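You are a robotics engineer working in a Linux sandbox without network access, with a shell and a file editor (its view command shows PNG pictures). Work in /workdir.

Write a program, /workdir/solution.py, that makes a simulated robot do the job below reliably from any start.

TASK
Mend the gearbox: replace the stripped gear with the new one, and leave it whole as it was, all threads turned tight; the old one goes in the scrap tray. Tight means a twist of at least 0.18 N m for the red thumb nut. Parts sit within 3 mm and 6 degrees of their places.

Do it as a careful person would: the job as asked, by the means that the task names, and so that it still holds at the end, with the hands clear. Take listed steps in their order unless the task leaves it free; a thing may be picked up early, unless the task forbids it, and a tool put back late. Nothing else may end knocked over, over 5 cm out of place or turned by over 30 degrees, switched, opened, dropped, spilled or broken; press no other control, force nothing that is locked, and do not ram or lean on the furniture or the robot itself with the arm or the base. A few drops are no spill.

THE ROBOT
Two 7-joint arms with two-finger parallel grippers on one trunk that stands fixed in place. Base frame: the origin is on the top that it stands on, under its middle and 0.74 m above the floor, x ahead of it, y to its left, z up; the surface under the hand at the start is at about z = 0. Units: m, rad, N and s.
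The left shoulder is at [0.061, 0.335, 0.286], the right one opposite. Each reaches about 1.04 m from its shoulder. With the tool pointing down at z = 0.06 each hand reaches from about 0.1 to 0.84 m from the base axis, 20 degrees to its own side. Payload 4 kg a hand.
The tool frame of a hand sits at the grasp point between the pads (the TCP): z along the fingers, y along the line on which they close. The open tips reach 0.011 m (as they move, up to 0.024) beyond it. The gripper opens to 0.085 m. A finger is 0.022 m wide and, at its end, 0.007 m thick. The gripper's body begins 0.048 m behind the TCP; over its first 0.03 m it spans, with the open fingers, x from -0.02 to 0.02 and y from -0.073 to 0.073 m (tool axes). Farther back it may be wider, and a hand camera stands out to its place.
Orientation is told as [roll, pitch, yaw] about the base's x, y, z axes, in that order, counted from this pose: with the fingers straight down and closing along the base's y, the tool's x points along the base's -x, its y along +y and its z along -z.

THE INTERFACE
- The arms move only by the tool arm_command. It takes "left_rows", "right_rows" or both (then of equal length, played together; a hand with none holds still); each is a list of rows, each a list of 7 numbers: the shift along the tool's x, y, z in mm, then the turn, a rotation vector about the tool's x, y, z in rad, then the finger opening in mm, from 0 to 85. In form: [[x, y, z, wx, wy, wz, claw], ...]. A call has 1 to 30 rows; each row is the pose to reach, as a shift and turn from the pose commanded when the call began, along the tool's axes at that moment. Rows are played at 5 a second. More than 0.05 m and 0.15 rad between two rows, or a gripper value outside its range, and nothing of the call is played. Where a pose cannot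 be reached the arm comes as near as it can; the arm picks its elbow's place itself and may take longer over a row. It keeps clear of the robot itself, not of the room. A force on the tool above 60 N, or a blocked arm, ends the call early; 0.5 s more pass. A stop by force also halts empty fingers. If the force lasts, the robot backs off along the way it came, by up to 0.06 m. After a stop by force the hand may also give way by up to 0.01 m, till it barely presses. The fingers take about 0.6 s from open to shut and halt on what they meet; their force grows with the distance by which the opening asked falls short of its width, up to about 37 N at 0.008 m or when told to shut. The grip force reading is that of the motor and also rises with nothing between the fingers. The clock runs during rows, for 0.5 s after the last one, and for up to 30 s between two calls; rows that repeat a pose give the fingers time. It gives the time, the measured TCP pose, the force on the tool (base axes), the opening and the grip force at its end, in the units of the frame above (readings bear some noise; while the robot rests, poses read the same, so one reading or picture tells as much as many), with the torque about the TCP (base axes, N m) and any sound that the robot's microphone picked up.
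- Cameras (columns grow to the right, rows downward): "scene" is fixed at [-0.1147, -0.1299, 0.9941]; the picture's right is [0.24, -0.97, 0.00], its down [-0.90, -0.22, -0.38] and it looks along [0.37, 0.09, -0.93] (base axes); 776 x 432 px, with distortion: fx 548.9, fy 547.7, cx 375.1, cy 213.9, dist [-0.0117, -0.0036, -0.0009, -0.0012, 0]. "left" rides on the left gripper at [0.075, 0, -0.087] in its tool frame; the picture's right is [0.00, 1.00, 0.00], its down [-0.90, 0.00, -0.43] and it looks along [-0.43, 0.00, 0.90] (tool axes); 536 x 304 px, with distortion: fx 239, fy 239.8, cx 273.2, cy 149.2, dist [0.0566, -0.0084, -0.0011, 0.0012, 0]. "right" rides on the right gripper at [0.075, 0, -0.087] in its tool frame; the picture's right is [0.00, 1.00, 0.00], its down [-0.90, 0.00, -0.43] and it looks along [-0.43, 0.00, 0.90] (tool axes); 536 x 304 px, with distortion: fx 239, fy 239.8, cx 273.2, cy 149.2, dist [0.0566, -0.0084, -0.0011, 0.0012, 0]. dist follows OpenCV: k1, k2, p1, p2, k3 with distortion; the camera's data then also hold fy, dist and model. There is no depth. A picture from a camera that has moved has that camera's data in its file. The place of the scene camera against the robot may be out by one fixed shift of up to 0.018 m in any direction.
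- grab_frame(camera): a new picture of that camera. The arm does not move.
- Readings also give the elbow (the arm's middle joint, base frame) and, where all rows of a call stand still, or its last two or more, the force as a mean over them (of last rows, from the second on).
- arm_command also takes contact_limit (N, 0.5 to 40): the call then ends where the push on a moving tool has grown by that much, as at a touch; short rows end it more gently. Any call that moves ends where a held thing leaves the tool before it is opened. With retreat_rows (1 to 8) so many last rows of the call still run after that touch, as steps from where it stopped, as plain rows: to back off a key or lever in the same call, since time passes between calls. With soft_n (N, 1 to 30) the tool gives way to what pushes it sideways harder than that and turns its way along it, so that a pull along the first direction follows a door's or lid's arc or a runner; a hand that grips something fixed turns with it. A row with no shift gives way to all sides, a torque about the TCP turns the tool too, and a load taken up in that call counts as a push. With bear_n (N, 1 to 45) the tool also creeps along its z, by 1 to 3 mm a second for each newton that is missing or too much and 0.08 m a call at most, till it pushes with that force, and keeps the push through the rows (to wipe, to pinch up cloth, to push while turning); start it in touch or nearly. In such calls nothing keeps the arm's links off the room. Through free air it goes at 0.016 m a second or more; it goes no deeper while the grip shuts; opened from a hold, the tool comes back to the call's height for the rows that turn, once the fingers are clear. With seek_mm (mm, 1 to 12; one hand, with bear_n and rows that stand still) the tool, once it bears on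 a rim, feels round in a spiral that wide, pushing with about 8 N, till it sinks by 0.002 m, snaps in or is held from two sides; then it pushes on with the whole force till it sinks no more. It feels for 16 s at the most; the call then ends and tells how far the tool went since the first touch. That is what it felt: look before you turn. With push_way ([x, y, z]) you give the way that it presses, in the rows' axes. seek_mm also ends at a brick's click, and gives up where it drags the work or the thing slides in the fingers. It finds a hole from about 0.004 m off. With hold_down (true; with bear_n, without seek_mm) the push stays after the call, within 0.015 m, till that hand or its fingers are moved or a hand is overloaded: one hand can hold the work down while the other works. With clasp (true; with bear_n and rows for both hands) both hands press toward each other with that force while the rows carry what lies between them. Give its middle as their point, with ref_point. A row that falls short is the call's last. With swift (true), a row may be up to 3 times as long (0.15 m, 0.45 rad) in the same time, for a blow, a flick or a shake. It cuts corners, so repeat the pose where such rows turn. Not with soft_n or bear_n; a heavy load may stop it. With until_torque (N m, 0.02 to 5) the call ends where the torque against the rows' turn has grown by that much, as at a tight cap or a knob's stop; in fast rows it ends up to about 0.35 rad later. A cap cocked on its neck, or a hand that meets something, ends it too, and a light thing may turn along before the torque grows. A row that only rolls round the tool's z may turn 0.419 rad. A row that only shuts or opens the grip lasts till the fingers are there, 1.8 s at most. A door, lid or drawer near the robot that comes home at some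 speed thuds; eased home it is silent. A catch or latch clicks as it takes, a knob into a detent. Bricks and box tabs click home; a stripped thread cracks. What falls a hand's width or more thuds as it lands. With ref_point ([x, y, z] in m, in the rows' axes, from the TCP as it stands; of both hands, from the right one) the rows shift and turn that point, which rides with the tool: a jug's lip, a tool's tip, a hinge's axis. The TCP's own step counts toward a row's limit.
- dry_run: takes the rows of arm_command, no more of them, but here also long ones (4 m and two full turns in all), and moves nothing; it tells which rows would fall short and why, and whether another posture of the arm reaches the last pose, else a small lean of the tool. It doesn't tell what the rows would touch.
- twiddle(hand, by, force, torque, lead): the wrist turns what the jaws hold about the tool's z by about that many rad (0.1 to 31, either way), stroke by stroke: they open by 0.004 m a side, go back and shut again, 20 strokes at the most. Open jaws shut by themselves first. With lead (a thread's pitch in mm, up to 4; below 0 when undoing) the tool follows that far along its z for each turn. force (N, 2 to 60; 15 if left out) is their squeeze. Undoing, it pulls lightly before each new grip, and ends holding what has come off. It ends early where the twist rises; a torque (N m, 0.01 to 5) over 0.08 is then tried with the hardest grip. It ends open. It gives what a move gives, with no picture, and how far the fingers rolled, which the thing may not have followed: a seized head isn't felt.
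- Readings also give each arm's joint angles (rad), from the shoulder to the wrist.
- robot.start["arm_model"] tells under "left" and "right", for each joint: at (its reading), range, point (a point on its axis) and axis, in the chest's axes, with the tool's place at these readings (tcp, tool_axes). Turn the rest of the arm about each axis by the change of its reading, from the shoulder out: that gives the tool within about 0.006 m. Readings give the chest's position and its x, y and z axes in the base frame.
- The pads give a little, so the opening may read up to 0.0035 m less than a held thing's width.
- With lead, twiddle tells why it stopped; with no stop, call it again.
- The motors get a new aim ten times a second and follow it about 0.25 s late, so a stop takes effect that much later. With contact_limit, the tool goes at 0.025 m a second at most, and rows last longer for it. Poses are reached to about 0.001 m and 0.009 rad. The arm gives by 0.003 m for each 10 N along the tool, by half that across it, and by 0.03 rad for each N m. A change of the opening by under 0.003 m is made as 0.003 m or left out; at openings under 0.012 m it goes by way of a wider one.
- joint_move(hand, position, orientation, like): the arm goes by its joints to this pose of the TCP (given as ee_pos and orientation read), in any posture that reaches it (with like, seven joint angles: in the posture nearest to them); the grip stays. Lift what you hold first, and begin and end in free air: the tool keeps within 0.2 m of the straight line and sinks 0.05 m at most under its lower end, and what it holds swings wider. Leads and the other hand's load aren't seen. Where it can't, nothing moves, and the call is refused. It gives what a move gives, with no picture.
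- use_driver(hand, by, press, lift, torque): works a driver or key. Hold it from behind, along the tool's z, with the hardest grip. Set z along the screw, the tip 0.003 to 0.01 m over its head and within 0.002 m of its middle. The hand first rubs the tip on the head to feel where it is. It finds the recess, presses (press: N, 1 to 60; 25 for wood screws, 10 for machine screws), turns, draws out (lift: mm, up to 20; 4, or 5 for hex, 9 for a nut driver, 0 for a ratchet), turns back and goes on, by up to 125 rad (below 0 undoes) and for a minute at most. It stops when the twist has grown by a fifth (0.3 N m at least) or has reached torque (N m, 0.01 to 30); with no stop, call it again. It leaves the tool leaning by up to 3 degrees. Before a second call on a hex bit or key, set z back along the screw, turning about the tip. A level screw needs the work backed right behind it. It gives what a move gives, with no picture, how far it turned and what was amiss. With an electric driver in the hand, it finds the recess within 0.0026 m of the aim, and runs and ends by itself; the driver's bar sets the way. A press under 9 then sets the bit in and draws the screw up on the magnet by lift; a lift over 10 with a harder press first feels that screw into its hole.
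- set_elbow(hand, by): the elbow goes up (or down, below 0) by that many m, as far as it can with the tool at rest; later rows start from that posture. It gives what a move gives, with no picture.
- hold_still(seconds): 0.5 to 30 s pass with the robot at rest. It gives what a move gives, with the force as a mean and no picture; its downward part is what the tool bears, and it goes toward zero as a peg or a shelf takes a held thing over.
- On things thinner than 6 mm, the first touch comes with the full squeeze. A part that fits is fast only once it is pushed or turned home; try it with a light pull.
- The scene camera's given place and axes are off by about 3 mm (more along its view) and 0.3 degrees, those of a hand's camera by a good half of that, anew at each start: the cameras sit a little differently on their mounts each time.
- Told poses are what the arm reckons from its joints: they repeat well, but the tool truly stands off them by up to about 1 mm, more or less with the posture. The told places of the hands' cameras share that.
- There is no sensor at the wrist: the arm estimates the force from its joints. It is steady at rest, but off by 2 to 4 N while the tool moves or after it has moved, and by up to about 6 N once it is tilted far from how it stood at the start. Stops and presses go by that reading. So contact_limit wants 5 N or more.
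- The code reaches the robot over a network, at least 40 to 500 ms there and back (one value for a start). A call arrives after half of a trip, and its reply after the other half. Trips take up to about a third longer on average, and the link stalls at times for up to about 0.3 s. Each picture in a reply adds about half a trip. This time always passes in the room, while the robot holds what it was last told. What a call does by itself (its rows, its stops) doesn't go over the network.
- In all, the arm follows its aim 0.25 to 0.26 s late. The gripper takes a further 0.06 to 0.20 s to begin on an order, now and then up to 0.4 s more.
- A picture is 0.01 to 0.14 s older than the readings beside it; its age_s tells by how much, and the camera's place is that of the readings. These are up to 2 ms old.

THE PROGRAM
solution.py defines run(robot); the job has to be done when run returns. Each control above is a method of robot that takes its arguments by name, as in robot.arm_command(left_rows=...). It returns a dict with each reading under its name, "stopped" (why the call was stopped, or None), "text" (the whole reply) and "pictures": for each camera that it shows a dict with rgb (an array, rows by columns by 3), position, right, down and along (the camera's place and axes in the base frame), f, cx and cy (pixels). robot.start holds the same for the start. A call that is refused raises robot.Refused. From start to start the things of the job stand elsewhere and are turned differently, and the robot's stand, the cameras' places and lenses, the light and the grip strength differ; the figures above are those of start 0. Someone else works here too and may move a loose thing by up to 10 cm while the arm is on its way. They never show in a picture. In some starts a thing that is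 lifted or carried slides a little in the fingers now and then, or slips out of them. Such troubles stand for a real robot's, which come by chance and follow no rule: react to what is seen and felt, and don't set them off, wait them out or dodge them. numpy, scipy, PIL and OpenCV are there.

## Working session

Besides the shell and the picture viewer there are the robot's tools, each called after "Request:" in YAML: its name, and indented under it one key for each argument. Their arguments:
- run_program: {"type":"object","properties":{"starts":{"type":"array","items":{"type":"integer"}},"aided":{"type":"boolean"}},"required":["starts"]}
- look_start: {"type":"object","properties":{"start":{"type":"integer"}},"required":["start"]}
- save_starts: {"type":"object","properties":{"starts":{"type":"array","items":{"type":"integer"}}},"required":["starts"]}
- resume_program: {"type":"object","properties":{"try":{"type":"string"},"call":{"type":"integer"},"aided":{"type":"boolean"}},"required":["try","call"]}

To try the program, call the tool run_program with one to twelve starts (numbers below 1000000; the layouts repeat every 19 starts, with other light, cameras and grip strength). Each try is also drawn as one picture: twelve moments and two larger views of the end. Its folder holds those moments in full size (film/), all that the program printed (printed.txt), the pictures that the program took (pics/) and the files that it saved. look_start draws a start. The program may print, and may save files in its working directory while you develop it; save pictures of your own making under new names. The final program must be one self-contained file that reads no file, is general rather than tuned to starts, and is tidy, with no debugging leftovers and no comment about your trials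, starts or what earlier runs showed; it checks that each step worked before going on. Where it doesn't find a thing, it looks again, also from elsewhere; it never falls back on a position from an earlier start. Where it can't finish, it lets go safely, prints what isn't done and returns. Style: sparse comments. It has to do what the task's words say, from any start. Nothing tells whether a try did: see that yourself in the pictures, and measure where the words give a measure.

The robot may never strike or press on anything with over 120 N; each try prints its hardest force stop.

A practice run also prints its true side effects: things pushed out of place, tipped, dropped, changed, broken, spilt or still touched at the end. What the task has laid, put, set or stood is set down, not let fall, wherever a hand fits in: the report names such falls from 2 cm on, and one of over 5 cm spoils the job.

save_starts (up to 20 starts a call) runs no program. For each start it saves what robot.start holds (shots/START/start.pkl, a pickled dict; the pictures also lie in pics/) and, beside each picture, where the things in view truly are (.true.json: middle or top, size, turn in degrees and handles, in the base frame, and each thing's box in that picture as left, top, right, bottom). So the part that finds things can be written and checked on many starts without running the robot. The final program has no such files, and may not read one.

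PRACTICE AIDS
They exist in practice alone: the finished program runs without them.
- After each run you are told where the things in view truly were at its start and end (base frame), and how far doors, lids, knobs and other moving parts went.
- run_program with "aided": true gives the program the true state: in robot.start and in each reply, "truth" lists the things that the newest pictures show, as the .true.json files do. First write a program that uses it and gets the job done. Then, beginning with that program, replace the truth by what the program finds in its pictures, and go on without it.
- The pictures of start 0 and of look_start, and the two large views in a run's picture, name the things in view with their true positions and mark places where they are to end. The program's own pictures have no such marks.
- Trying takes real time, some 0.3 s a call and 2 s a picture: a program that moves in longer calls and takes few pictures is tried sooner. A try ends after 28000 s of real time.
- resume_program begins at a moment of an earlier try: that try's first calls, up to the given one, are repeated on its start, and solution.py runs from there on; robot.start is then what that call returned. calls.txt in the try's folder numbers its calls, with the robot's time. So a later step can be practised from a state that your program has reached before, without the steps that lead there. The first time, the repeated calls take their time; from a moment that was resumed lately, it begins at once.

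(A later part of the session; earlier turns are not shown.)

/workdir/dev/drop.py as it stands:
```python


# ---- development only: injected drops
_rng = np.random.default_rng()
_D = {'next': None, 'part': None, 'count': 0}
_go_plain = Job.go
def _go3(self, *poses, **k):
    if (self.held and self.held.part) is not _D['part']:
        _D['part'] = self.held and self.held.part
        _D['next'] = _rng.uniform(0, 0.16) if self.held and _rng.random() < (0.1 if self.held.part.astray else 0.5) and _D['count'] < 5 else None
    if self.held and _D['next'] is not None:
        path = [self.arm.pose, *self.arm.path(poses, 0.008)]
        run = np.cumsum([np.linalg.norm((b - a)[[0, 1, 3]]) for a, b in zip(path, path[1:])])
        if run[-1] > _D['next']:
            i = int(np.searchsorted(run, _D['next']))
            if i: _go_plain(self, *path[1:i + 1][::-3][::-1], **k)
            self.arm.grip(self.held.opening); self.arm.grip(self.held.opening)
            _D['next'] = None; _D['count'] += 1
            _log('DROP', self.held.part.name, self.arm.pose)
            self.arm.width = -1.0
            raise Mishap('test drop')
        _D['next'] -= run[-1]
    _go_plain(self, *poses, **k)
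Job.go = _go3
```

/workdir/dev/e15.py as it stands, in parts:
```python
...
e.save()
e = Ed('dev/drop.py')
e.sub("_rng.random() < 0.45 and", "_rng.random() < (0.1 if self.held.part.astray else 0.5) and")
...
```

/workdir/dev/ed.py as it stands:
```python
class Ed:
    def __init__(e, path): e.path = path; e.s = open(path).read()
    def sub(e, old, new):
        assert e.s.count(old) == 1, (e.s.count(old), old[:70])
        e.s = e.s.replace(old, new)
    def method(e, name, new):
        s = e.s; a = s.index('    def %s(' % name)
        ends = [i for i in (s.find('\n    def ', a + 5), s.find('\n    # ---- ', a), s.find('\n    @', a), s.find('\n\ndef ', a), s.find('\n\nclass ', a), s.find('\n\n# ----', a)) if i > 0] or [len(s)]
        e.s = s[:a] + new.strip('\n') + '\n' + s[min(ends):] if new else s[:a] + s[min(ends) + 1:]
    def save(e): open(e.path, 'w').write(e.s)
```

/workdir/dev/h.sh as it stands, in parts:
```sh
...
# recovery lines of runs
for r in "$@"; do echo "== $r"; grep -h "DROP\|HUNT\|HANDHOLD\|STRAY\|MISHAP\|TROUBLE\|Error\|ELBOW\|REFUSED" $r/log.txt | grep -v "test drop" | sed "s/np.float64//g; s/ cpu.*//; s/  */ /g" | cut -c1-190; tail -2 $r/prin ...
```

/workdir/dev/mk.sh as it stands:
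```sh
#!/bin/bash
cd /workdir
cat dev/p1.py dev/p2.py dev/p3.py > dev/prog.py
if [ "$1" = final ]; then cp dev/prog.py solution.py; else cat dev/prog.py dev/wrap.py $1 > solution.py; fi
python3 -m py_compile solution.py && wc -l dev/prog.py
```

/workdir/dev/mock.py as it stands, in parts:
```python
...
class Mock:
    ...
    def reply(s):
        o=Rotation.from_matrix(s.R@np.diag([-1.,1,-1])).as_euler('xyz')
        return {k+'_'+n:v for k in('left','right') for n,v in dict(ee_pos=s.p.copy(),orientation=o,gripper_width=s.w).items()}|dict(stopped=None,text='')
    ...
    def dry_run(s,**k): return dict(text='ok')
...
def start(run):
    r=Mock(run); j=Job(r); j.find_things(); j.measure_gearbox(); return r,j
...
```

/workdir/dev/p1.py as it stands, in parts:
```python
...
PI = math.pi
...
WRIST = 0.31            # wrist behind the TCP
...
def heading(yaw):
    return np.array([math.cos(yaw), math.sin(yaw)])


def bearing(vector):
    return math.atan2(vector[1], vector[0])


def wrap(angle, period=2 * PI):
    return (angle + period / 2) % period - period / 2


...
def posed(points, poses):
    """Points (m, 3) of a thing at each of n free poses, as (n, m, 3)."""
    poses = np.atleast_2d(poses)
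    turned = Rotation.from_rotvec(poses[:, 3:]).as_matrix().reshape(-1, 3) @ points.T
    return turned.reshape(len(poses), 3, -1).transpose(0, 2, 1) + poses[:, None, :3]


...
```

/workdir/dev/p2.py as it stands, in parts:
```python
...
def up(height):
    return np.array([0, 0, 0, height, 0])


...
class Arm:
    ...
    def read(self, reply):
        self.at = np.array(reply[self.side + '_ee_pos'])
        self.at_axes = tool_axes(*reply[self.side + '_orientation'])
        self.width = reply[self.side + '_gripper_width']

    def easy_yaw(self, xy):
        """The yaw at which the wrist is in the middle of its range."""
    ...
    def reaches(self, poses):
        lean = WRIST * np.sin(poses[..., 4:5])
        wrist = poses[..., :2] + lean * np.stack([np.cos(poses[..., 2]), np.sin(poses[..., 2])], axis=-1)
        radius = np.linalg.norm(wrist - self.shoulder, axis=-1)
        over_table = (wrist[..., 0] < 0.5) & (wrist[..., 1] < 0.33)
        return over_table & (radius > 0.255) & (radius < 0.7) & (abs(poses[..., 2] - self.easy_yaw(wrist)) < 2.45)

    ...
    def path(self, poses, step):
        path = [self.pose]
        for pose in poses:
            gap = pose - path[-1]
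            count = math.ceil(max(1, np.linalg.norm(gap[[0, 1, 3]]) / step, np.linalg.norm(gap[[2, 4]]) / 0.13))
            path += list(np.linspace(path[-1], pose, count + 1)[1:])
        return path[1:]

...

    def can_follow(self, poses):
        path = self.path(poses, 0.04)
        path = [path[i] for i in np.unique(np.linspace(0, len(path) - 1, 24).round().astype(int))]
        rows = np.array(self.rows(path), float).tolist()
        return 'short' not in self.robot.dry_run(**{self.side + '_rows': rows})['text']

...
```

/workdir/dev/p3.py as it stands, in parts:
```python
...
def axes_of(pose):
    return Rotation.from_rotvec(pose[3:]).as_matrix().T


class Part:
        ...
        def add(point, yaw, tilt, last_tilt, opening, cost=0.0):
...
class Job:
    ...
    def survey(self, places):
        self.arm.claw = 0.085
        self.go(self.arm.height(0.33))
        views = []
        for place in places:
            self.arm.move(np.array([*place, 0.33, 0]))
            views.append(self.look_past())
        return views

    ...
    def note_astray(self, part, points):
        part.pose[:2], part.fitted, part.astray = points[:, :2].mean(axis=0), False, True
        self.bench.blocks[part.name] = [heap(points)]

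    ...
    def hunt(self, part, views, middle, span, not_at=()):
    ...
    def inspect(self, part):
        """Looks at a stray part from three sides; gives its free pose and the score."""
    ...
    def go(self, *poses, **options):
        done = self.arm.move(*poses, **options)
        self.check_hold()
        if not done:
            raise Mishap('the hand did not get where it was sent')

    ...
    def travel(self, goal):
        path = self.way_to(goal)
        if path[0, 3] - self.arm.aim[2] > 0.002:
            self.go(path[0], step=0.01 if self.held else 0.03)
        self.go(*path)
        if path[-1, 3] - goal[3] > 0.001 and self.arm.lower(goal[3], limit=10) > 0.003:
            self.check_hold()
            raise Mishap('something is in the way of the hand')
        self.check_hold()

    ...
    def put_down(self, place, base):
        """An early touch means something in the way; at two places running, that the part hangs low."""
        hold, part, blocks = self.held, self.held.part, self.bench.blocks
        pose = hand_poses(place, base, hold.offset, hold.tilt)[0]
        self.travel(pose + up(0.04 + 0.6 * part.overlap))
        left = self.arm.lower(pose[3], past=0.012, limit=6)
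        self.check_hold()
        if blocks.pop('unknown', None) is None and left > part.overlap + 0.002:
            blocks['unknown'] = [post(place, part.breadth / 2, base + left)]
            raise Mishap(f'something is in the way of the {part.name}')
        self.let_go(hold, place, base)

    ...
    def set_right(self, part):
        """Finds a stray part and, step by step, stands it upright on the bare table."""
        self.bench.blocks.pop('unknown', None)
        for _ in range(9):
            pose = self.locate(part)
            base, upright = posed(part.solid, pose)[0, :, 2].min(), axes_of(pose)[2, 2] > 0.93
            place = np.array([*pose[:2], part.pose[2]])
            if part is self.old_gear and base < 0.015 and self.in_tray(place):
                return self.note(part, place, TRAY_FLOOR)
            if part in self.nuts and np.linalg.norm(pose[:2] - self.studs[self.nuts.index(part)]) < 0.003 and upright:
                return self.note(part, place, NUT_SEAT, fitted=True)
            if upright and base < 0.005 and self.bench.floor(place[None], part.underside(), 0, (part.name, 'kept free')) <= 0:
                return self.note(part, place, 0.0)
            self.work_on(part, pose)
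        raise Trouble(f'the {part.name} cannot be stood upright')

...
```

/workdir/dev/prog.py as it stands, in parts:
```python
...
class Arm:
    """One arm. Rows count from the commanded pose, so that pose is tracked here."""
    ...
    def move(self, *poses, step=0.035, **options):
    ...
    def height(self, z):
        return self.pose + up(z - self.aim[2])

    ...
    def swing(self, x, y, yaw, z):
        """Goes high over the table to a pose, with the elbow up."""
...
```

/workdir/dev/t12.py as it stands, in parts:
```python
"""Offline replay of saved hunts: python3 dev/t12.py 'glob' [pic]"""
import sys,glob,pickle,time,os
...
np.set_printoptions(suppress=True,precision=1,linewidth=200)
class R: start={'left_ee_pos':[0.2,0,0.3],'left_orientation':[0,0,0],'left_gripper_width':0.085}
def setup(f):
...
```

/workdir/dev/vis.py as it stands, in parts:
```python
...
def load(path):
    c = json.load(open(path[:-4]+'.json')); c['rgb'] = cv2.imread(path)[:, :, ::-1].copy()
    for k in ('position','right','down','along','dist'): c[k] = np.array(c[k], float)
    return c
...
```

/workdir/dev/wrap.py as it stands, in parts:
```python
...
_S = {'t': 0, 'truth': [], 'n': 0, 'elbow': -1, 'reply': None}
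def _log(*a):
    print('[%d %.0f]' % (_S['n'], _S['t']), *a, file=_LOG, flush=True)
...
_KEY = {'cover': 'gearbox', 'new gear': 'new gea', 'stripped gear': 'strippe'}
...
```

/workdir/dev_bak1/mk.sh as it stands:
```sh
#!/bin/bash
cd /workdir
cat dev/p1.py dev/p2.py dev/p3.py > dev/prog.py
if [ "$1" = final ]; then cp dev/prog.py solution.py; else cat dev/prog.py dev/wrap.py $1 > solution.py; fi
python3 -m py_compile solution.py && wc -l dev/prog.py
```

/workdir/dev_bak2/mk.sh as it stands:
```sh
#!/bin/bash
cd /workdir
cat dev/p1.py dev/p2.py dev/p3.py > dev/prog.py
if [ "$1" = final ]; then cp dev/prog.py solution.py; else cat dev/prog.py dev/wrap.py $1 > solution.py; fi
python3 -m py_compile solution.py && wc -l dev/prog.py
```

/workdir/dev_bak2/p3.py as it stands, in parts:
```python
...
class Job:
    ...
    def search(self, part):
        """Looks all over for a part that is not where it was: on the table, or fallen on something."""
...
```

```bash
cd /workdir; python3 - <<'E'
import pickle,glob,numpy as np
np.set_printoptions(suppress=True,precision=3)
d=pickle.load(open(sorted(glob.glob('shots/*/start.pkl'))[0],'rb'))
m=d['arm_model']['left']
print(m)
E
grep -h "^\[[0-9 ]*\] travel" runs/030_start0/log.txt | sed "s/np.float64//g; s/  */ /g" | awk -F'[][ ]' '$2>=560' | cut -c1-130 | head -40; grep -h "^\[[0-9 ]*\] travel" runs/030_start2/log.txt | sed "s/np.float64//g; s/  */ /g" | awk -F'[][ ]' '$2>=160 && $2<=270' | cut -c1-130
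```

```text
{'at': [0.11362, 0.40788, -0.57823, 1.52367, 0.22829, 1.2781, 2.42095], 'range': [[-3.05433, 3.05433], [-2.19911, 2.19911], [-3.05433, 3.05433], [0.03491, 2.53073], [-3.05433, 3.05433], [-2.04204, 2.04204], [-3.05433, 3.05433]], 'point': [[0.06, 0.33, -0.1283], [0.0606, 0.3353, 0.0], [0.1443, 0.3322, 0.1932], [0.2234, 0.3178, 0.3877], [0.3696, 0.1812, 0.3289], [0.4457, 0.1142, 0.2983], [0.4455, 0.114, 0.1309]], 'axis': [[0.0, 0.0, -1.0], [0.1133, 0.9936, 0.0], [0.3941, -0.045, 0.918], [0.5934, 0.7751, -0.2168], [0.7196, -0.6316, -0.2886], [0.6596, 0.7516, -0.0002], [-0.0002, -0.0001, -1.0]], 'slides': [False, False, False, False, False, False, False], 'tcp': [0.4455, 0.114, -0.0112], 'tool_axes': [[-1.0, -0.0003, 0.0002], [-0.0003, 1.0, -0.0001], [-0.0002, -0.0001, -1.0]]}
[561 967] travel [ 0.115 -0.1 0.6966 0.101 0. ] top 0.101 elbow [0.3779, 0.069, 0.3751]
[564 970] travel [ 0.115 -0.1 1.6966 0.077 0. ] top 0.101 elbow [0.377, 0.0731, 0.389]
[567 974] travel [ 0.115 -0.1 2.9966 0.0743 0. ] top 0.077 elbow [0.3661, 0.0817, 0.4339]
[570 981] travel [ 0.1038 -0.1037 0.8867 0.0797 -0.39 ] top 0.080 elbow [0.2829, -0.0111, 0.3929]
[577 996] travel [ 0.28 -0.0551 1.8326 0.0758 0. ] top 0.098 elbow [0.446, 0.2099, 0.4019]
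[588 1007] travel [ 0.28 -0.055 1.0844 0.077 0. ] top 0.077 elbow [0.4509, 0.2081, 0.382]
[591 1011] travel [ 0.28 -0.055 2.0844 0.077 0. ] top 0.077 elbow [0.4419, 0.211, 0.416]
[594 1015] travel [ 0.28 -0.055 3.6844 0.0737 0. ] top 0.077 elbow [0.4171, 0.2119, 0.4759]
[598 1024] travel [ 0.2797 -0.0636 1.0399 0.0811 -0.2 ] top 0.083 elbow [0.4288, 0.1398, 0.3581]
[605 1040] travel [ 0.2598 -0.0686 2.8798 0.0749 0.3 ] top 0.076 elbow [0.416, 0.1482, 0.4183]
[616 1058] travel [ 0.265 -0.07 1.0394 0.077 0. ] top 0.077 elbow [0.4479, 0.1851, 0.3621]
[619 1061] travel [ 0.265 -0.07 2.0394 0.077 0. ] top 0.077 elbow [0.442, 0.189, 0.3909]
[622 1065] travel [ 0.265 -0.07 3.6394 0.0739 0. ] top 0.077 elbow [0.4268, 0.193, 0.4401]
[625 1070] travel [ 0.2726 -0.0719 4.1403 0.0814 0. ] top 0.081 elbow [0.418, 0.198, 0.4641]
[637 1094] travel [ 0.0935 -0.1215 0.7854 0.0734 -0.52 ] top 0.090 elbow [0.233, -0.0418, 0.381]
[648 1109] travel [ 0.1 -0.115 0.6595 0.0742 0. ] top 0.074 elbow [0.365, 0.056, 0.382]
[651 1112] travel [ 0.1 -0.115 1.6595 0.077 0. ] top 0.077 elbow [0.358, 0.0631, 0.418]
[654 1116] travel [ 0.1 -0.115 2.9595 0.0742 0. ] top 0.077 elbow [0.34, 0.0731, 0.467]
[657 1120] travel [ 0.1076 -0.1114 2.9067 0.0809 -0.2 ] top 0.081 elbow [0.382, 0.1021, 0.432]
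[664 1136] travel [ 0.2785 -0.0496 1.8326 0.0752 0.3 ] top 0.103 elbow [0.4579, 0.2759, 0.4113]
[675 1150] travel [ 0.28 -0.055 1.0844 0.077 0. ] top 0.077 elbow [0.4509, 0.21, 0.3851]
[678 1154] travel [ 0.28 -0.055 2.0844 0.077 0. ] top 0.077 elbow [0.441, 0.2118, 0.421]
[681 1158] travel [ 0.28 -0.055 3.6844 0.0746 0. ] top 0.077 elbow [0.4129, 0.2119, 0.4819]
[685 1163] travel [ 0.2833 -0.0669 4.1193 0.0806 0.3 ] top 0.081 elbow [0.3528, 0.1189, 0.5021]
[693 1180] travel [ 0.1009 -0.0734 1.8326 0.0751 -0.2 ] top 0.091 elbow [0.362, 0.0611, 0.4019]
[716 1201] travel [ 0.14 -0.11 0.6692 0.077 0. ] top 0.091 elbow [0.3779, 0.0551, 0.263]
[719 1204] travel [ 0.1 -0.07 1.6692 0.077 0. ] top 0.099 elbow [0.379, 0.0699, 0.375]
[722 1208] travel [ 0.1 -0.07 2.6692 0.0737 0. ] top 0.077 elbow [0.3751, 0.0781, 0.4049]
[160 370] travel [ 0.1352 -0.0607 3.3585 0.077 0. ] top 0.088 elbow [0.1511, 0.1229, 0.6412]
[163 375] travel [ 0.1354 -0.0602 3.2285 0.075 0. ] top 0.077 elbow [0.1569, 0.1231, 0.639]
[170 395] travel [ 0.0856 -0.115 3.1416 0.0708 1. ] top 0.094 elbow [0.019, -0.0439, 0.4749]
[180 421] travel [ 0.1002 -0.115 0.3598 0.0854 0. ] top 0.115 elbow [0.3591, 0.064, 0.417]
[183 426] travel [ 0.1002 -0.115 1.6598 0.0854 0. ] top 0.085 elbow [0.34, 0.0741, 0.4681]
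[186 430] travel [ 0.1002 -0.115 2.9598 0.0854 0. ] top 0.085 elbow [0.3051, 0.085, 0.5241]
[190 440] travel [ 0.1055 -0.1199 0.6226 0.0774 -0.39 ] top 0.085 elbow [0.261, -0.0099, 0.4321]
[199 465] travel [ 0.0834 -0.1301 3.1416 0.073 1. ] top 0.080 elbow [0.0169, -0.0449, 0.4722]
[208 491] travel [ 0.1002 -0.13 0.057 0.0856 0. ] top 0.086 elbow [0.353, 0.0572, 0.416]
[211 497] travel [ 0.1002 -0.13 1.657 0.0856 0. ] top 0.086 elbow [0.329, 0.0691, 0.4759]
[214 502] travel [ 0.1002 -0.13 3.257 0.0856 0. ] top 0.086 elbow [0.279, 0.081, 0.5441]
[217 508] travel [ 0.1087 -0.134 3.1298 0.0806 -0.39 ] top 0.085 elbow [0.382, 0.1232, 0.4609]
[224 525] travel [ 0.1 -0.115 3.1416 0.0685 1. ] top 0.078 elbow [0.0229, -0.0421, 0.4788]
[233 551] travel [ 0.115 -0.115 0.0925 0.0777 0. ] top 0.078 elbow [0.369, 0.0711, 0.4061]
[236 556] travel [ 0.115 -0.115 1.6925 0.0777 0. ] top 0.078 elbow [0.3477, 0.0811, 0.4661]
[239 562] travel [ 0.115 -0.115 3.2925 0.0777 0. ] top 0.078 elbow [0.299, 0.0921, 0.538]
[243 572] travel [ 0.1117 -0.1165 0.1568 0.0813 0. ] top 0.081 elbow [0.3661, 0.069, 0.4111]
[250 589] travel [ 0.0982 -0.0917 1.309 0.0747 -0.39 ] top 0.077 elbow [0.2859, 0.0069, 0.433]
[258 606] travel [ 0.1 -0.125 0.0658 0.0748 0. ] top 0.075 elbow [0.357, 0.056, 0.406]
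[261 612] travel [ 0.1 -0.085 1.6658 0.077 0. ] top 0.099 elbow [0.3431, 0.0891, 0.483]
[264 616] travel [ 0.1 -0.085 2.6658 0.0748 0. ] top 0.077 elbow [0.3142, 0.096, 0.5271]
[267 626] travel [ 0.1905 -0.1632 0.127 0.0928 0. ] top 0.093 elbow [0.3821, 0.0871, 0.4071]
```

```bash
cd /workdir; cat > dev/e16.py <<'E'

def run(robot):
    job = Job(robot); arm = job.arm
    arm.move(arm.height(0.33)); Arm(robot, 'right').swing(0.22, -0.7, 1.6, 0.4); arm.swing(0.2, 0.06, PI / 2, 0.38)
    def state(r):
        e = np.array(r['left_elbow']); w = arm.at - WRIST * arm.at_axes[:, 2]
        u = heading(bearing(w[:2] - arm.shoulder) + PI / 2)
        return 'elbow %s swing %.2f q %s' % (e.round(2), (e[:2] - arm.shoulder) @ u, np.round(r['left_joint angles'], 1))
    for xy, yaw, tilts in [((0.2, -0.1), 0.3, (0.5, 1.0, 0.5, 0, -0.5, 0)), ((0.2, -0.1), 1.9, (0.5, 0.5, 0, -0.5, 0)), ((0.2, -0.15), 3.14, (0.5, 1.0, 0.5, 0, -0.5, 0))]:
        arm.move(np.array([*xy, yaw, 0.2, 0]))
        for t in tilts:
            ok = arm.move(np.array([*xy, yaw, 0.2, t]))
            r = robot.hold_still(seconds=0.5); a = state(r); t0 = r['time_s']; p = np.array(r['left_ee_pos'])
            r = robot.set_elbow(hand='left', by=0.3)
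            print(yaw, t, ok, a, '->', state(r), 'dt %.1f' % (r['time_s'] - t0), 'moved', ((np.array(r['left_ee_pos']) - p) * 1000).round(1), r['stopped'], [l for l in r['text'].split('\n') if not l.startswith(('left_', 'right_', 'chest', 'time', 'truth'))][:1])
E
dev/mk.sh dev/e16.py
```

```text
1443 dev/prog.py
```

Request:
run_program:
  starts: [0]
  aided: true

```text
start 0: the program ran to its end; ended at 92 s after 59 calls; force stops 0; side effects: none; picture: runs/031_start0/film.png
truly, at the start (base frame, m): steel pinion middle [0.19, -0.007, 0.024], turned -77.0 degrees; drive gear middle [0.19, -0.072, 0.024], turned -84.0 degrees; new gear middle [0.112, 0.124, 0.01], turned -161.0 degrees; gearbox cover middle [0.19, -0.045, 0.028], turned -90.0 degrees; red thumb nut middle [0.19, 0.023, 0.05], turned -90.0 degrees; red thumb nut middle [0.19, -0.113, 0.05], turned -90.0 degrees; stripped gear middle [0.19, -0.034, 0.024], turned -90.0 degrees; scrap tray top [0.188, -0.22, 0.004], turned -98.0 degrees; leaflet middle [0.411, -0.157, 0.133], turned -105.0 degrees; leaflet middle [0.524, -0.655, 0.133], turned -90.0 degrees; red card box left lid wing middle [0.292, -0.558, 0.002], turned to 0.0 degrees (shut 90.0, open 0.0); red card box lid flap middle [0.362, -0.655, 0.002], turned to 0.0 degrees (shut 90.0, open 0.0); scrap tray middle [0.188, -0.22, 0.011], turned -98.0 degrees; red card box left back ear middle [0.212, -0.548, 0.002], turned to 0.0 degrees (shut 90.0, open 0.0); red card box lid middle [0.29, -0.655, 0.002], turned to -0.0 degrees (shut 90.0, open 0.0)
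truly, at the end (base frame, m): steel pinion middle [0.19, -0.007, 0.024], turned -77.0 degrees; drive gear middle [0.19, -0.072, 0.024], turned -84.0 degrees; new gear middle [0.112, 0.124, 0.01], turned -161.0 degrees; gearbox cover middle [0.19, -0.045, 0.028], turned -90.0 degrees; red thumb nut middle [0.19, 0.023, 0.05], turned -90.0 degrees; red thumb nut middle [0.19, -0.113, 0.05], turned -90.0 degrees; stripped gear middle [0.19, -0.034, 0.024], turned -90.0 degrees; scrap tray top [0.188, -0.22, 0.004], turned -98.0 degrees; scrap tray middle [0.188, -0.22, 0.011], turned -98.0 degrees; leaflet middle [0.411, -0.157, 0.133], turned -105.0 degrees; gear pack middle [0.207, -0.44, 0.01], turned 7.0 degrees; motor pack middle [0.112, -0.44, 0.012], turned -6.0 degrees; red card box back wall middle [0.213, -0.655, 0.002], turned to -0.0 degrees (shut 90.0, open 0.0); red card box right back ear middle [0.212, -0.762, 0.002], turned to 0.0 degrees (shut 90.0, open 0.0); red card box lid middle [0.29, -0.655, 0.002], turned to -0.0 degrees (shut 90.0, open 0.0); red card box right lid wing middle [0.292, -0.752, 0.002], turned to 0.0 degrees (shut 90.0, open 0.0)
truly, parts that move: red card box left lid wing turns from 90 (shut) to 0 (open) degrees: 0 at the start, 0 to 0 on the way, 0 at the end; red card box lid flap turns from 90 (shut) to 0 (open) degrees: 0 at the start, 0 to 0 on the way, 0 at the end; red card box left back ear turns from 90 (shut) to 0 (open) degrees: 0 at the start, 0 to 0 on the way, 0 at the end; red card box lid turns from 90 (shut) to 0 (open) degrees: -0 at the start, -0 to -0 on the way, -0 at the end; red card box back wall turns from 90 (shut) to 0 (open) degrees: -0 at the start, -0 to -0 on the way, -0 at the end; red card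 box right back ear turns from 90 (shut) to 0 (open) degrees: 0 at the start, 0 to 0 on the way, 0 at the end; red card box right lid wing turns from 90 (shut) to 0 (open) degrees: 0 at the start, 0 to 0 on the way, 0 at the end; red card box right side turns from 90 (shut) to 0 (open) degrees: 0 at the start, 0 to 0 on the way, 0 at the end
-0.3  0.3  0.3] dt 1.0 moved [0.1 0.  0. ] None ['left hand out of reach, approached as far as the arm can: row 1']
1.9 0 True elbow [0.08 0.15 0.66] swing -0.04 q [ 1.5  0.4  0.3  1.7 -0.2  1.1  0.1] -> elbow [0.08 0.15 0.66] swing -0.04 q [ 1.5  0.4  0.3  1.7 -0.2  1.1  0.1] dt 0.9 moved [ 0.   0.  -0.1] None ['left hand out of reach, approached as far as the arm can: row 1']
1.9 -0.5 True elbow [0.12 0.03 0.57] swing -0.04 q [ 1.4  0.8  0.3  1.1 -0.2  1.7  0.1] -> elbow [0.12 0.03 0.57] swing -0.04 q [ 1.4  0.8  0.3  1.1 -0.2  1.7  0.1] dt 0.9 moved [ 0.  -0.1  0. ] None ['left hand out of reach, approached as far as the arm can: row 1']
1.9 0 True elbow [0.08 0.15 0.66] swing -0.04 q [ 1.5  0.4  0.3  1.7 -0.2  1.1  0.1] -> elbow [0.08 0.15 0.66] swing -0.04 q [ 1.5  0.4  0.3  1.7 -0.2  1.1  0.1] dt 1.0 moved [0.  0.  0.1] None ['left hand out of reach, approached as far as the arm can: row 1']
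3.14 0.5 True elbow [-0.07  0.1   0.61] swing -0.13 q [ 2.1  0.7  0.9  1.6 -0.   0.9 -1.4] -> elbow [-0.01  0.11  0.64] swing -0.07 q [ 1.9  0.6  0.5  1.6  0.3  1.  -1.6] dt 1.7 moved [-0.1  0.  -0.3] None ['left hand out of reach, approached as far as the arm can: row 1']
3.14 1.0 True elbow [0.01 0.05 0.6 ] swing 0.02 q [ 1.8  0.7 -0.1  1.7  1.   1.4 -2.4] -> elbow [0.01 0.05 0.6 ] swing 0.02 q [ 1.8  0.7 -0.1  1.7  1.   1.4 -2.4] dt 1.0 moved [0. 0. 0.] None ['left hand out of reach, approached as far as the arm can: row 1']
3.14 0.5 True elbow [0.1  0.11 0.64] swing 0.04 q [ 1.4  0.6 -0.3  1.6  0.7  1.1 -2. ] -> elbow [0.1  0.11 0.64] swing 0.04 q [ 1.4  0.6 -0.3  1.6  0.7  1.1 -2. ] dt 1.0 moved [-0.1  0.   0. ] None ['left hand out of reach, approached as far as the arm can: row 1']
3.14 0 True elbow [0.19 0.14 0.64] swing 0.07 q [ 1.   0.6 -0.5  1.5  0.3  1.2 -1.5] -> elbow [0.16 0.13 0.64] swing 0.04 q [ 1.1  0.6 -0.3  1.5  0.2  1.1 -1.4] dt 1.3 moved [-0.5 -0.9  0.4] None ['left hand out of reach, approached as far as the arm can: row 1']
3.14 -0.5 True elbow [0.26 0.13 0.59] swing 0.07 q [ 0.8  0.8 -0.4  1.3 -0.2  1.4 -1.1] -> elbow [0.25 0.12 0.6 ] swing 0.05 q [ 0.9  0.7 -0.3  1.3 -0.2  1.4 -1. ] dt 1.1 moved [0.  0.  0.1] None ['left hand out of reach, approached as far as the arm can: row 1']
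3.14 0 True elbow [0.15 0.13 0.64] swing 0.03 q [ 1.2  0.6 -0.2  1.5  0.1  1.1 -1.4] -> elbow [0.15 0.13 0.64] swing 0.03 q [ 1.2  0.6 -0.2  1.5  0.1  1.1 -1.4] dt 0.9 moved [0.  0.  0.1] None ['left hand out of reach, approached as far as the arm can: row 1']
```

```bash
cd /workdir; head -9 runs/031_start0/printed.txt | cut -c1-230
```

```text
0.3 0.5 True elbow [0.31 0.23 0.61] swing 0.14 q [ 0.4  0.7 -0.9  1.6  0.   1.1  1.7] -> elbow [0.21 0.17 0.65] swing 0.02 q [ 0.9  0.5 -0.1  1.6 -0.5  1.2  2.1] dt 2.2 moved [-0.2  0.1  0. ] None ['left hand out of reach, approac
0.3 1.0 True elbow [0.31 0.17 0.58] swing 0.05 q [ 0.6  0.8 -0.2  1.5 -0.7  1.4  2.4] -> elbow [0.31 0.17 0.58] swing 0.05 q [ 0.6  0.8 -0.2  1.5 -0.7  1.4  2.4] dt 1.0 moved [0. 0. 0.] None ['left hand out of reach, approached as
0.3 0.5 True elbow [0.21 0.17 0.64] swing 0.02 q [ 0.9  0.5 -0.1  1.6 -0.5  1.2  2.1] -> elbow [0.21 0.17 0.64] swing 0.02 q [ 0.9  0.5 -0.1  1.6 -0.5  1.2  2.1] dt 1.0 moved [0.  0.  0.1] None ['left hand out of reach, approached
0.3 0 True elbow [0.12 0.16 0.67] swing 0.00 q [ 1.3  0.4  0.   1.6 -0.   1.1  1.6] -> elbow [0.12 0.16 0.67] swing 0.00 q [ 1.3  0.4  0.   1.6 -0.   1.1  1.6] dt 0.9 moved [0.1 0.  0. ] None ['left hand out of reach, approached a
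0.3 -0.5 True elbow [0.04 0.12 0.65] swing -0.02 q [1.7 0.5 0.2 1.6 0.4 1.1 1.1] -> elbow [0.04 0.12 0.65] swing -0.02 q [1.7 0.5 0.2 1.6 0.4 1.1 1.1] dt 0.9 moved [0. 0. 0.] None ['left hand out of reach, approached as far as the
0.3 0 True elbow [0.12 0.16 0.67] swing -0.00 q [ 1.3  0.4  0.   1.7 -0.   1.   1.6] -> elbow [0.12 0.16 0.67] swing -0.00 q [ 1.3  0.4  0.   1.7 -0.   1.   1.6] dt 1.0 moved [ 0.   0.  -0.1] None ['left hand out of reach, approac
1.9 0.5 True elbow [0.06 0.24 0.7 ] swing -0.02 q [ 1.6  0.2  0.4  2.2 -0.3  0.3  0.3] -> elbow [0.06 0.24 0.7 ] swing -0.02 q [ 1.6  0.2  0.4  2.2 -0.3  0.3  0.3] dt 0.9 moved [-0.1  0.   0. ] None ['left hand out of reach, appro
1.9 0.5 True elbow [0.06 0.24 0.7 ] swing -0.02 q [ 1.6  0.2  0.4  2.2 -0.3  0.3  0.3] -> elbow [0.06 0.24 0.7 ] swing -0.02 q [ 1.6  0.2  0.4  2.2 -0.3  0.3  0.3] dt 1.0 moved [0.1 0.  0. ] None ['left hand out of reach, approach
1.9 0 True elbow [0.08 0.15 0.66] swing -0.04 q [ 1.5  0.4  0.3  1.7 -0.2  1.1  0.1] -> elbow [0.08 0.15 0.66] swing -0.04 q [ 1.5  0.4  0.3  1.7 -0.2  1.1  0.1] dt 0.9 moved [ 0.   0.  -0.1] None ['left hand out of reach, approac
```

```bash
cd /workdir; grep -h "\] pick " runs/02[0-8]*/log.txt | sed "s/np.float64//g" | python3 -c "
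import sys,re,math
S=set()
for l in sys.stdin:
    m=re.search(r'array\(\[([^\]]*)\]',l)
    if not m: continue
    v=[float(x) for x in m.group(1).split(',')]
    if len(v)==5 and abs(v[4])>0.01:
        S.add((l.split('pick ')[1][:8],)+tuple(round(x,2) for x in v)+(round(v[0]+0.31*math.sin(v[4])*math.cos(v[2]),2),round(v[1]+0.31*math.sin(v[4])*math.sin(v[2]),2)))
for s in sorted(S): print(s)
"; grep -h "\] travel" runs/02[0-8]*/log.txt | python3 -c "
import sys,re,math,numpy as np
W=[]
for l in sys.stdin:
    m=re.findall(r'\[([^\]]*)\]',l)
    if len(m)<3: continue
    v=[float(x) for x in m[1].split()]; e=[float(x) for x in m[2].split(',')]
    if len(v)<5: continue
    w=np.array(v[:2])+0.31*math.sin(v[4])*np.array([math.cos(v[2]),math.sin(v[2])])-[0.06,0.335]
    W.append((np.cross(w,np.array(e[:2])-[0.06,0.335])/np.linalg.norm(w),e[2],e[1]))
W=np.array(W); print(len(W),np.percentile(W,[0,1,10,50,90,99,100],axis=0).round(2))
" 2>&1 | tail -9; cat dev/mock.py
```

```text
('first nu', 0.28, 0.27, 2.85, 0.03, -0.13, 0.32, 0.26)
('first nu', 0.29, 0.31, 3.05, 0.03, -0.13, 0.33, 0.31)
('new gear', 0.06, 0.12, 2.35, 0.04, -0.26, 0.12, 0.06)
('new gear', 0.07, 0.16, 1.75, 0.04, -0.39, 0.09, 0.05)
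('new gear', 0.1, -0.24, 3.58, 0.04, -0.39, 0.2, -0.19)
('new gear', 0.11, 0.11, 1.77, 0.04, -0.13, 0.12, 0.07)
('new gear', 0.11, 0.11, 1.78, 0.04, -0.13, 0.12, 0.07)
('new gear', 0.13, 0.11, 1.87, 0.04, -0.13, 0.14, 0.07)
('new gear', 0.14, 0.16, 2.0, 0.04, -0.26, 0.17, 0.09)
('new gear', 0.17, 0.14, 2.06, 0.04, -0.13, 0.18, 0.1)
('new gear', 0.26, 0.21, 2.58, 0.04, -0.13, 0.3, 0.19)
<string>:10: DeprecationWarning: Arrays of 2-dimensional vectors are deprecated. Use arrays of 3-dimensional vectors instead. (deprecated in NumPy 2.0)
848 [[-0.26  0.43 -0.05]
 [-0.2   0.45 -0.02]
 [-0.11  0.57  0.03]
 [-0.03  0.64  0.11]
 [ 0.07  0.67  0.19]
 [ 0.13  0.68  0.22]
 [ 0.14  0.68  0.28]]
import sys,glob,time; sys.path.insert(0,'dev')
from vis import load
from prog import *
np.set_printoptions(suppress=True,precision=3,linewidth=200)
class Mock:
    class Refused(Exception): pass
    def __init__(s,run):
        s.p=np.array([0.2,0.06,0.38]); s.R=tool_axes(0,0,PI/2); s.w=0.085; s.grip=0.0256
        s.pics=[load(f) for f in sorted(glob.glob(run+'/pics/*left.png'))[1:10]]; s.n=0; s.start=s.reply()
    def reply(s):
        o=Rotation.from_matrix(s.R@np.diag([-1.,1,-1])).as_euler('xyz')
        return {k+'_'+n:v for k in('left','right') for n,v in dict(ee_pos=s.p.copy(),orientation=o,gripper_width=s.w).items()}|dict(stopped=None,text='')
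    def arm_command(s,left_rows=None,right_rows=None,**o):
        r=np.array(left_rows or right_rows); assert len(r)<=30 and (0<=r[:,6]).all() and (r[:,6]<=85.001).all()
        d=np.diff(np.vstack([np.zeros(7),r]),axis=0); assert np.linalg.norm(d[:,:3],axis=1).max()<50
        if left_rows:
            s.p=s.p+s.R@r[-1,:3]/1000; s.R=s.R@Rotation.from_rotvec(r[-1,3:6]).as_matrix(); s.w=max(r[-1,6]/1000,s.grip)
        return s.reply()
    def dry_run(s,**k): return dict(text='ok')
    def joint_move(s,hand,position,orientation,like):
        d=s.reply(); d[hand+'_ee_pos']=position; d[hand+'_orientation']=orientation
        if hand=='left': s.p=np.array(position); s.R=tool_axes(*orientation)
        return d
    def grab_frame(s,camera):
        s.n+=1; return dict(pictures={'left':s.pics[min(s.n-1,len(s.pics)-1)]})
def start(run):
    r=Mock(run); j=Job(r); j.find_things(); j.measure_gearbox(); return r,j
if __name__=='__main__':
    import copy
    r,j=start('runs/'+sys.argv[1]); blocks=copy.deepcopy(j.bench.blocks)
    put=j.put_down
    def put2(place,base): print('     put at',place,'offset',j.held.offset,'then',j.held.then.pose,j.held.then.last_tilt); put(place,base)
    j.put_down=put2
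    ch=j.choose_handhold
    def ch2(part,pose): h=ch(part,pose); r.grip=h.opening-0.014 if h.opening>0.03 else 0; print('  hold',h.pose,'open',h.opening,'last',h.last_tilt,'cost %.2f'%h.cost); return h
    j.choose_handhold=ch2
    for part in (j.nuts[0],j.new_gear,j.cover):
        for lean in part.leans:
            j.bench.blocks=copy.deepcopy(blocks); r.grip=0
            pose=np.array([*eval(sys.argv[2]),0,*Rotation.from_euler('ZX',[float(sys.argv[3]),lean]).as_rotvec()]); pose[2]=-posed(part.solid,pose)[0,:,2].min()
            j.note_astray(part,posed(part.solid,pose)[0]); t=time.time(); print(part.name,'lean %.2f'%lean)
            try: j.work_on(part,pose)
            except Trouble as e: print('  TROUBLE',e); j.held=None
            print('     %.1fs'%(time.time()-t))
    j.locate(j.cover)
```

```bash
cd /workdir; cat > /tmp/e.py <<'E'
import sys; sys.path.insert(0,'dev')
from ed import Ed
e=Ed('dev/p2.py')
e.sub("""        self.width = reply[self.side + '_gripper_width']
""","""        self.width = reply[self.side + '_gripper_width']
        self.elbow = np.array(reply[self.side + '_elbow'])
""")
e.sub("(wrist[..., 1] < 0.33)","(wrist[..., 1] < 0.33 - 0.15 * poses[..., 4] ** 2)")
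e.sub("""    def can_follow(self""","""    def raise_elbow(self):
        \"\"\"Tilting the hand swings the elbow sideways, towards the wall or the leaflet; this brings it back up.\"\"\"
        outward = (self.at - WRIST * self.at_axes[:, 2])[:2] - self.shoulder
        if abs((self.elbow[:2] - self.shoulder) @ heading(bearing(outward) + PI / 2)) > 0.1:
            self.read(self.robot.set_elbow(hand=self.side, by=0.3))

    def can_follow(self""")
e.save()
e=Ed('dev/p3.py')
e.sub("""        self.go(*path)
        if path[-1, 3]""","""        for some in np.array_split(path, len(path) // 5 + 1 if path[:, 4].any() else 1):
            self.go(*some)
            self.arm.raise_elbow()
        if path[-1, 3]""")
e.sub("""            self.arm.move(np.array([*place, 0.33, 0]))
""","""            self.arm.move(np.array([*place, 0.33, 0]))
            self.arm.raise_elbow()
""")
e.sub("left > part.overlap + 0.002:","left > (0.012 if part.astray else 0.005):")
e.sub("axes_of(pose)[2, 2] > 0.93\n","axes_of(pose)[2, 2] > math.cos(0.35 if part.round else 0.1)\n")
e.save()
e=Ed('dev/mock.py')
e.sub("gripper_width=s.w)","gripper_width=s.w,elbow=[0.2,0.1,0.6])")
e.sub("    def dry_run(","    def set_elbow(s,**k): return s.reply()\n    def dry_run(")
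e.save()
e=Ed('dev/t12.py'); e.sub("'left_gripper_width':0.085","'left_gripper_width':0.085,'left_elbow':[0,0,0]"); e.save()
e=Ed('dev/drop.py')
e.sub("(0.1 if self.held.part.astray else 0.5) and _D['count'] < 5","(0.1 if self.held.part.astray else _ODDS.get(self.held.part.name, 0)) and _D['count'] < _MOST")
e.sub("_go_plain = Job.go","_ODDS, _MOST = {'first nut': 0.3, 'second nut': 0.3, 'cover': 0.4, 'new gear': 0.5, 'stripped gear': 0.5}, 4\n_go_plain = Job.go")
e.save()
E
python3 /tmp/e.py
cat > dev/cheat.py <<'E'


# ---- development only: data collection, the true place as a fallback
_ODDS, _MOST = {'new gear': 0.85, 'stripped gear': 0.6}, 7
_locate = Job.locate
def _true_place(part, near):
    key = _KEY.get(part.name, 'red thu')
    tr = [x[1] for x in _S.get('seen', []) if x[0] == key]
    return np.array(tr[-1]) if tr else None
def _locate2(self, part):
    _S['seen'] = []
    if part.name in self.bench.blocks:
        pose, score = self.inspect(part)
    else:
        pose = self.hunt(part, self.survey(self.SURVEY), *self.TABLE)[0]
        self.note_astray(part, posed(part.solid, pose)[0])
        pose, score = self.inspect(part)
    if _true_place(part, pose) is None:
        self.survey(self.SURVEY + self.SECOND_SURVEY)
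    true = _true_place(part, pose)
    if np.linalg.norm(true - pose[:3]) > 0.008:
        _log('CHEAT', true)
        self.note_astray(part, part.solid + true)
        pose, score = self.inspect(part)
    self.note_astray(part, posed(part.solid, pose)[0])
    part.pose[2] += wrap(bearing(axes_of(pose)[0]) - part.pose[2])
    return pose
Job.locate = _locate2
Job.put_cover_on = lambda self: None
Job.put_nut_on = lambda self, k: None
E
dev/mk.sh "dev/drop.py dev/cheat.py"; timeout 500 python3 dev/mock.py 025_start7 "(0.22,-0.2)" 0.3 2>&1 | cut -c1-160 | tail -50
```

```text
1453 dev/prog.py
first nut lean 0.00
  hold [ 0.22  -0.2    1.178  0.029  0.   ] open 0.04 last 0.0 cost 0.00
     put at [0.16  0.08  1.833] offset [ 0.     0.    -0.029] then [0.    0.    0.    0.029 0.   ] 0.0
     1.3s
first nut lean 0.75
  hold [ 0.223 -0.209  1.871  0.03  -0.39 ] open 0.04 last 0.3 cost 0.17
     put at [ 0.22  -0.115  3.403] offset [-0.005  0.    -0.029] then [-0.    -0.    -3.142  0.03   0.   ] 0.0
     2.2s
first nut lean 1.57
  hold [ 0.223 -0.21   1.871  0.03  -0.39 ] open 0.04 last 1.0 cost 0.36
     put at [ 0.13  -0.205  2.88 ] offset [-0.015  0.    -0.022] then [-0.    -0.    -3.142  0.03   0.   ] -0.2
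     1.9s
first nut lean 3.14
  hold [ 0.222 -0.209  1.753  0.027 -0.39 ] open 0.04 last 1.0 cost 1.93
     put at [ 0.13  -0.205  2.88 ] offset [-0.018 -0.    -0.027] then [-0.01   0.     6.283  0.031 -0.39 ] 1.0
     1.8s
new gear lean 0.00
  hold [ 0.22  -0.2    1.178  0.025  0.   ] open 0.048 last 0.0 cost 0.00
     put at [ 0.13  -0.175  1.571] offset [ 0.     0.    -0.025] then [0.    0.    0.    0.025 0.   ] 0.0
     1.7s
new gear lean 1.57
  hold [ 0.22  -0.201  1.871  0.034 -0.39 ] open 0.048 last 1.0 cost 0.36
     put at [ 0.235 -0.22   3.142] offset [-0.017  0.    -0.017] then [ 0.001  0.    -3.142  0.026  0.   ] -0.2
     1.8s
new gear lean 2.22
  hold [ 0.221 -0.202  1.871  0.033 -0.39 ] open 0.048 last 1.0 cost 1.01
     put at [ 0.13  -0.205  2.88 ] offset [-0.02   0.    -0.025] then [-0.001  0.    -3.142  0.033  0.3  ] -0.52
     1.6s
new gear lean 3.14
  hold [ 0.221 -0.207  1.753  0.034 -0.39 ] open 0.048 last 1.0 cost 1.93
     put at [ 0.115 -0.205  2.88 ] offset [-0.022  0.    -0.027] then [-0.001  0.     6.283  0.035 -0.39 ] 1.0
     1.9s
cover lean 0.00
  hold [ 0.22  -0.2    0.3    0.035  0.   ] open 0.068 last 0.0 cost 0.00
     put at [ 0.205 -0.205  1.309] offset [ 0.     0.    -0.034] then [ 0.     0.    -0.     0.035  0.   ] 0.0
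     1.4s
cover lean 1.57
  hold [ 0.22  -0.2    0.3    0.059  0.   ] open 0.044 last 0.0 cost 1.57
     put at [ 0.205 -0.235  1.833] offset [ 0.     0.    -0.058] then [-0.    -0.032  1.571  0.061  0.   ] None
     1.2s
cover lean 3.14
  hold [ 0.168 -0.224  1.871  0.033 -0.39 ] open 0.024 last 1.0 cost 1.93
     put at [ 0.22  -0.265  1.309] offset [-0.016 -0.057 -0.04 ] then [-0.032 -0.     0.     0.063  0.   ] None
     1.2s
```

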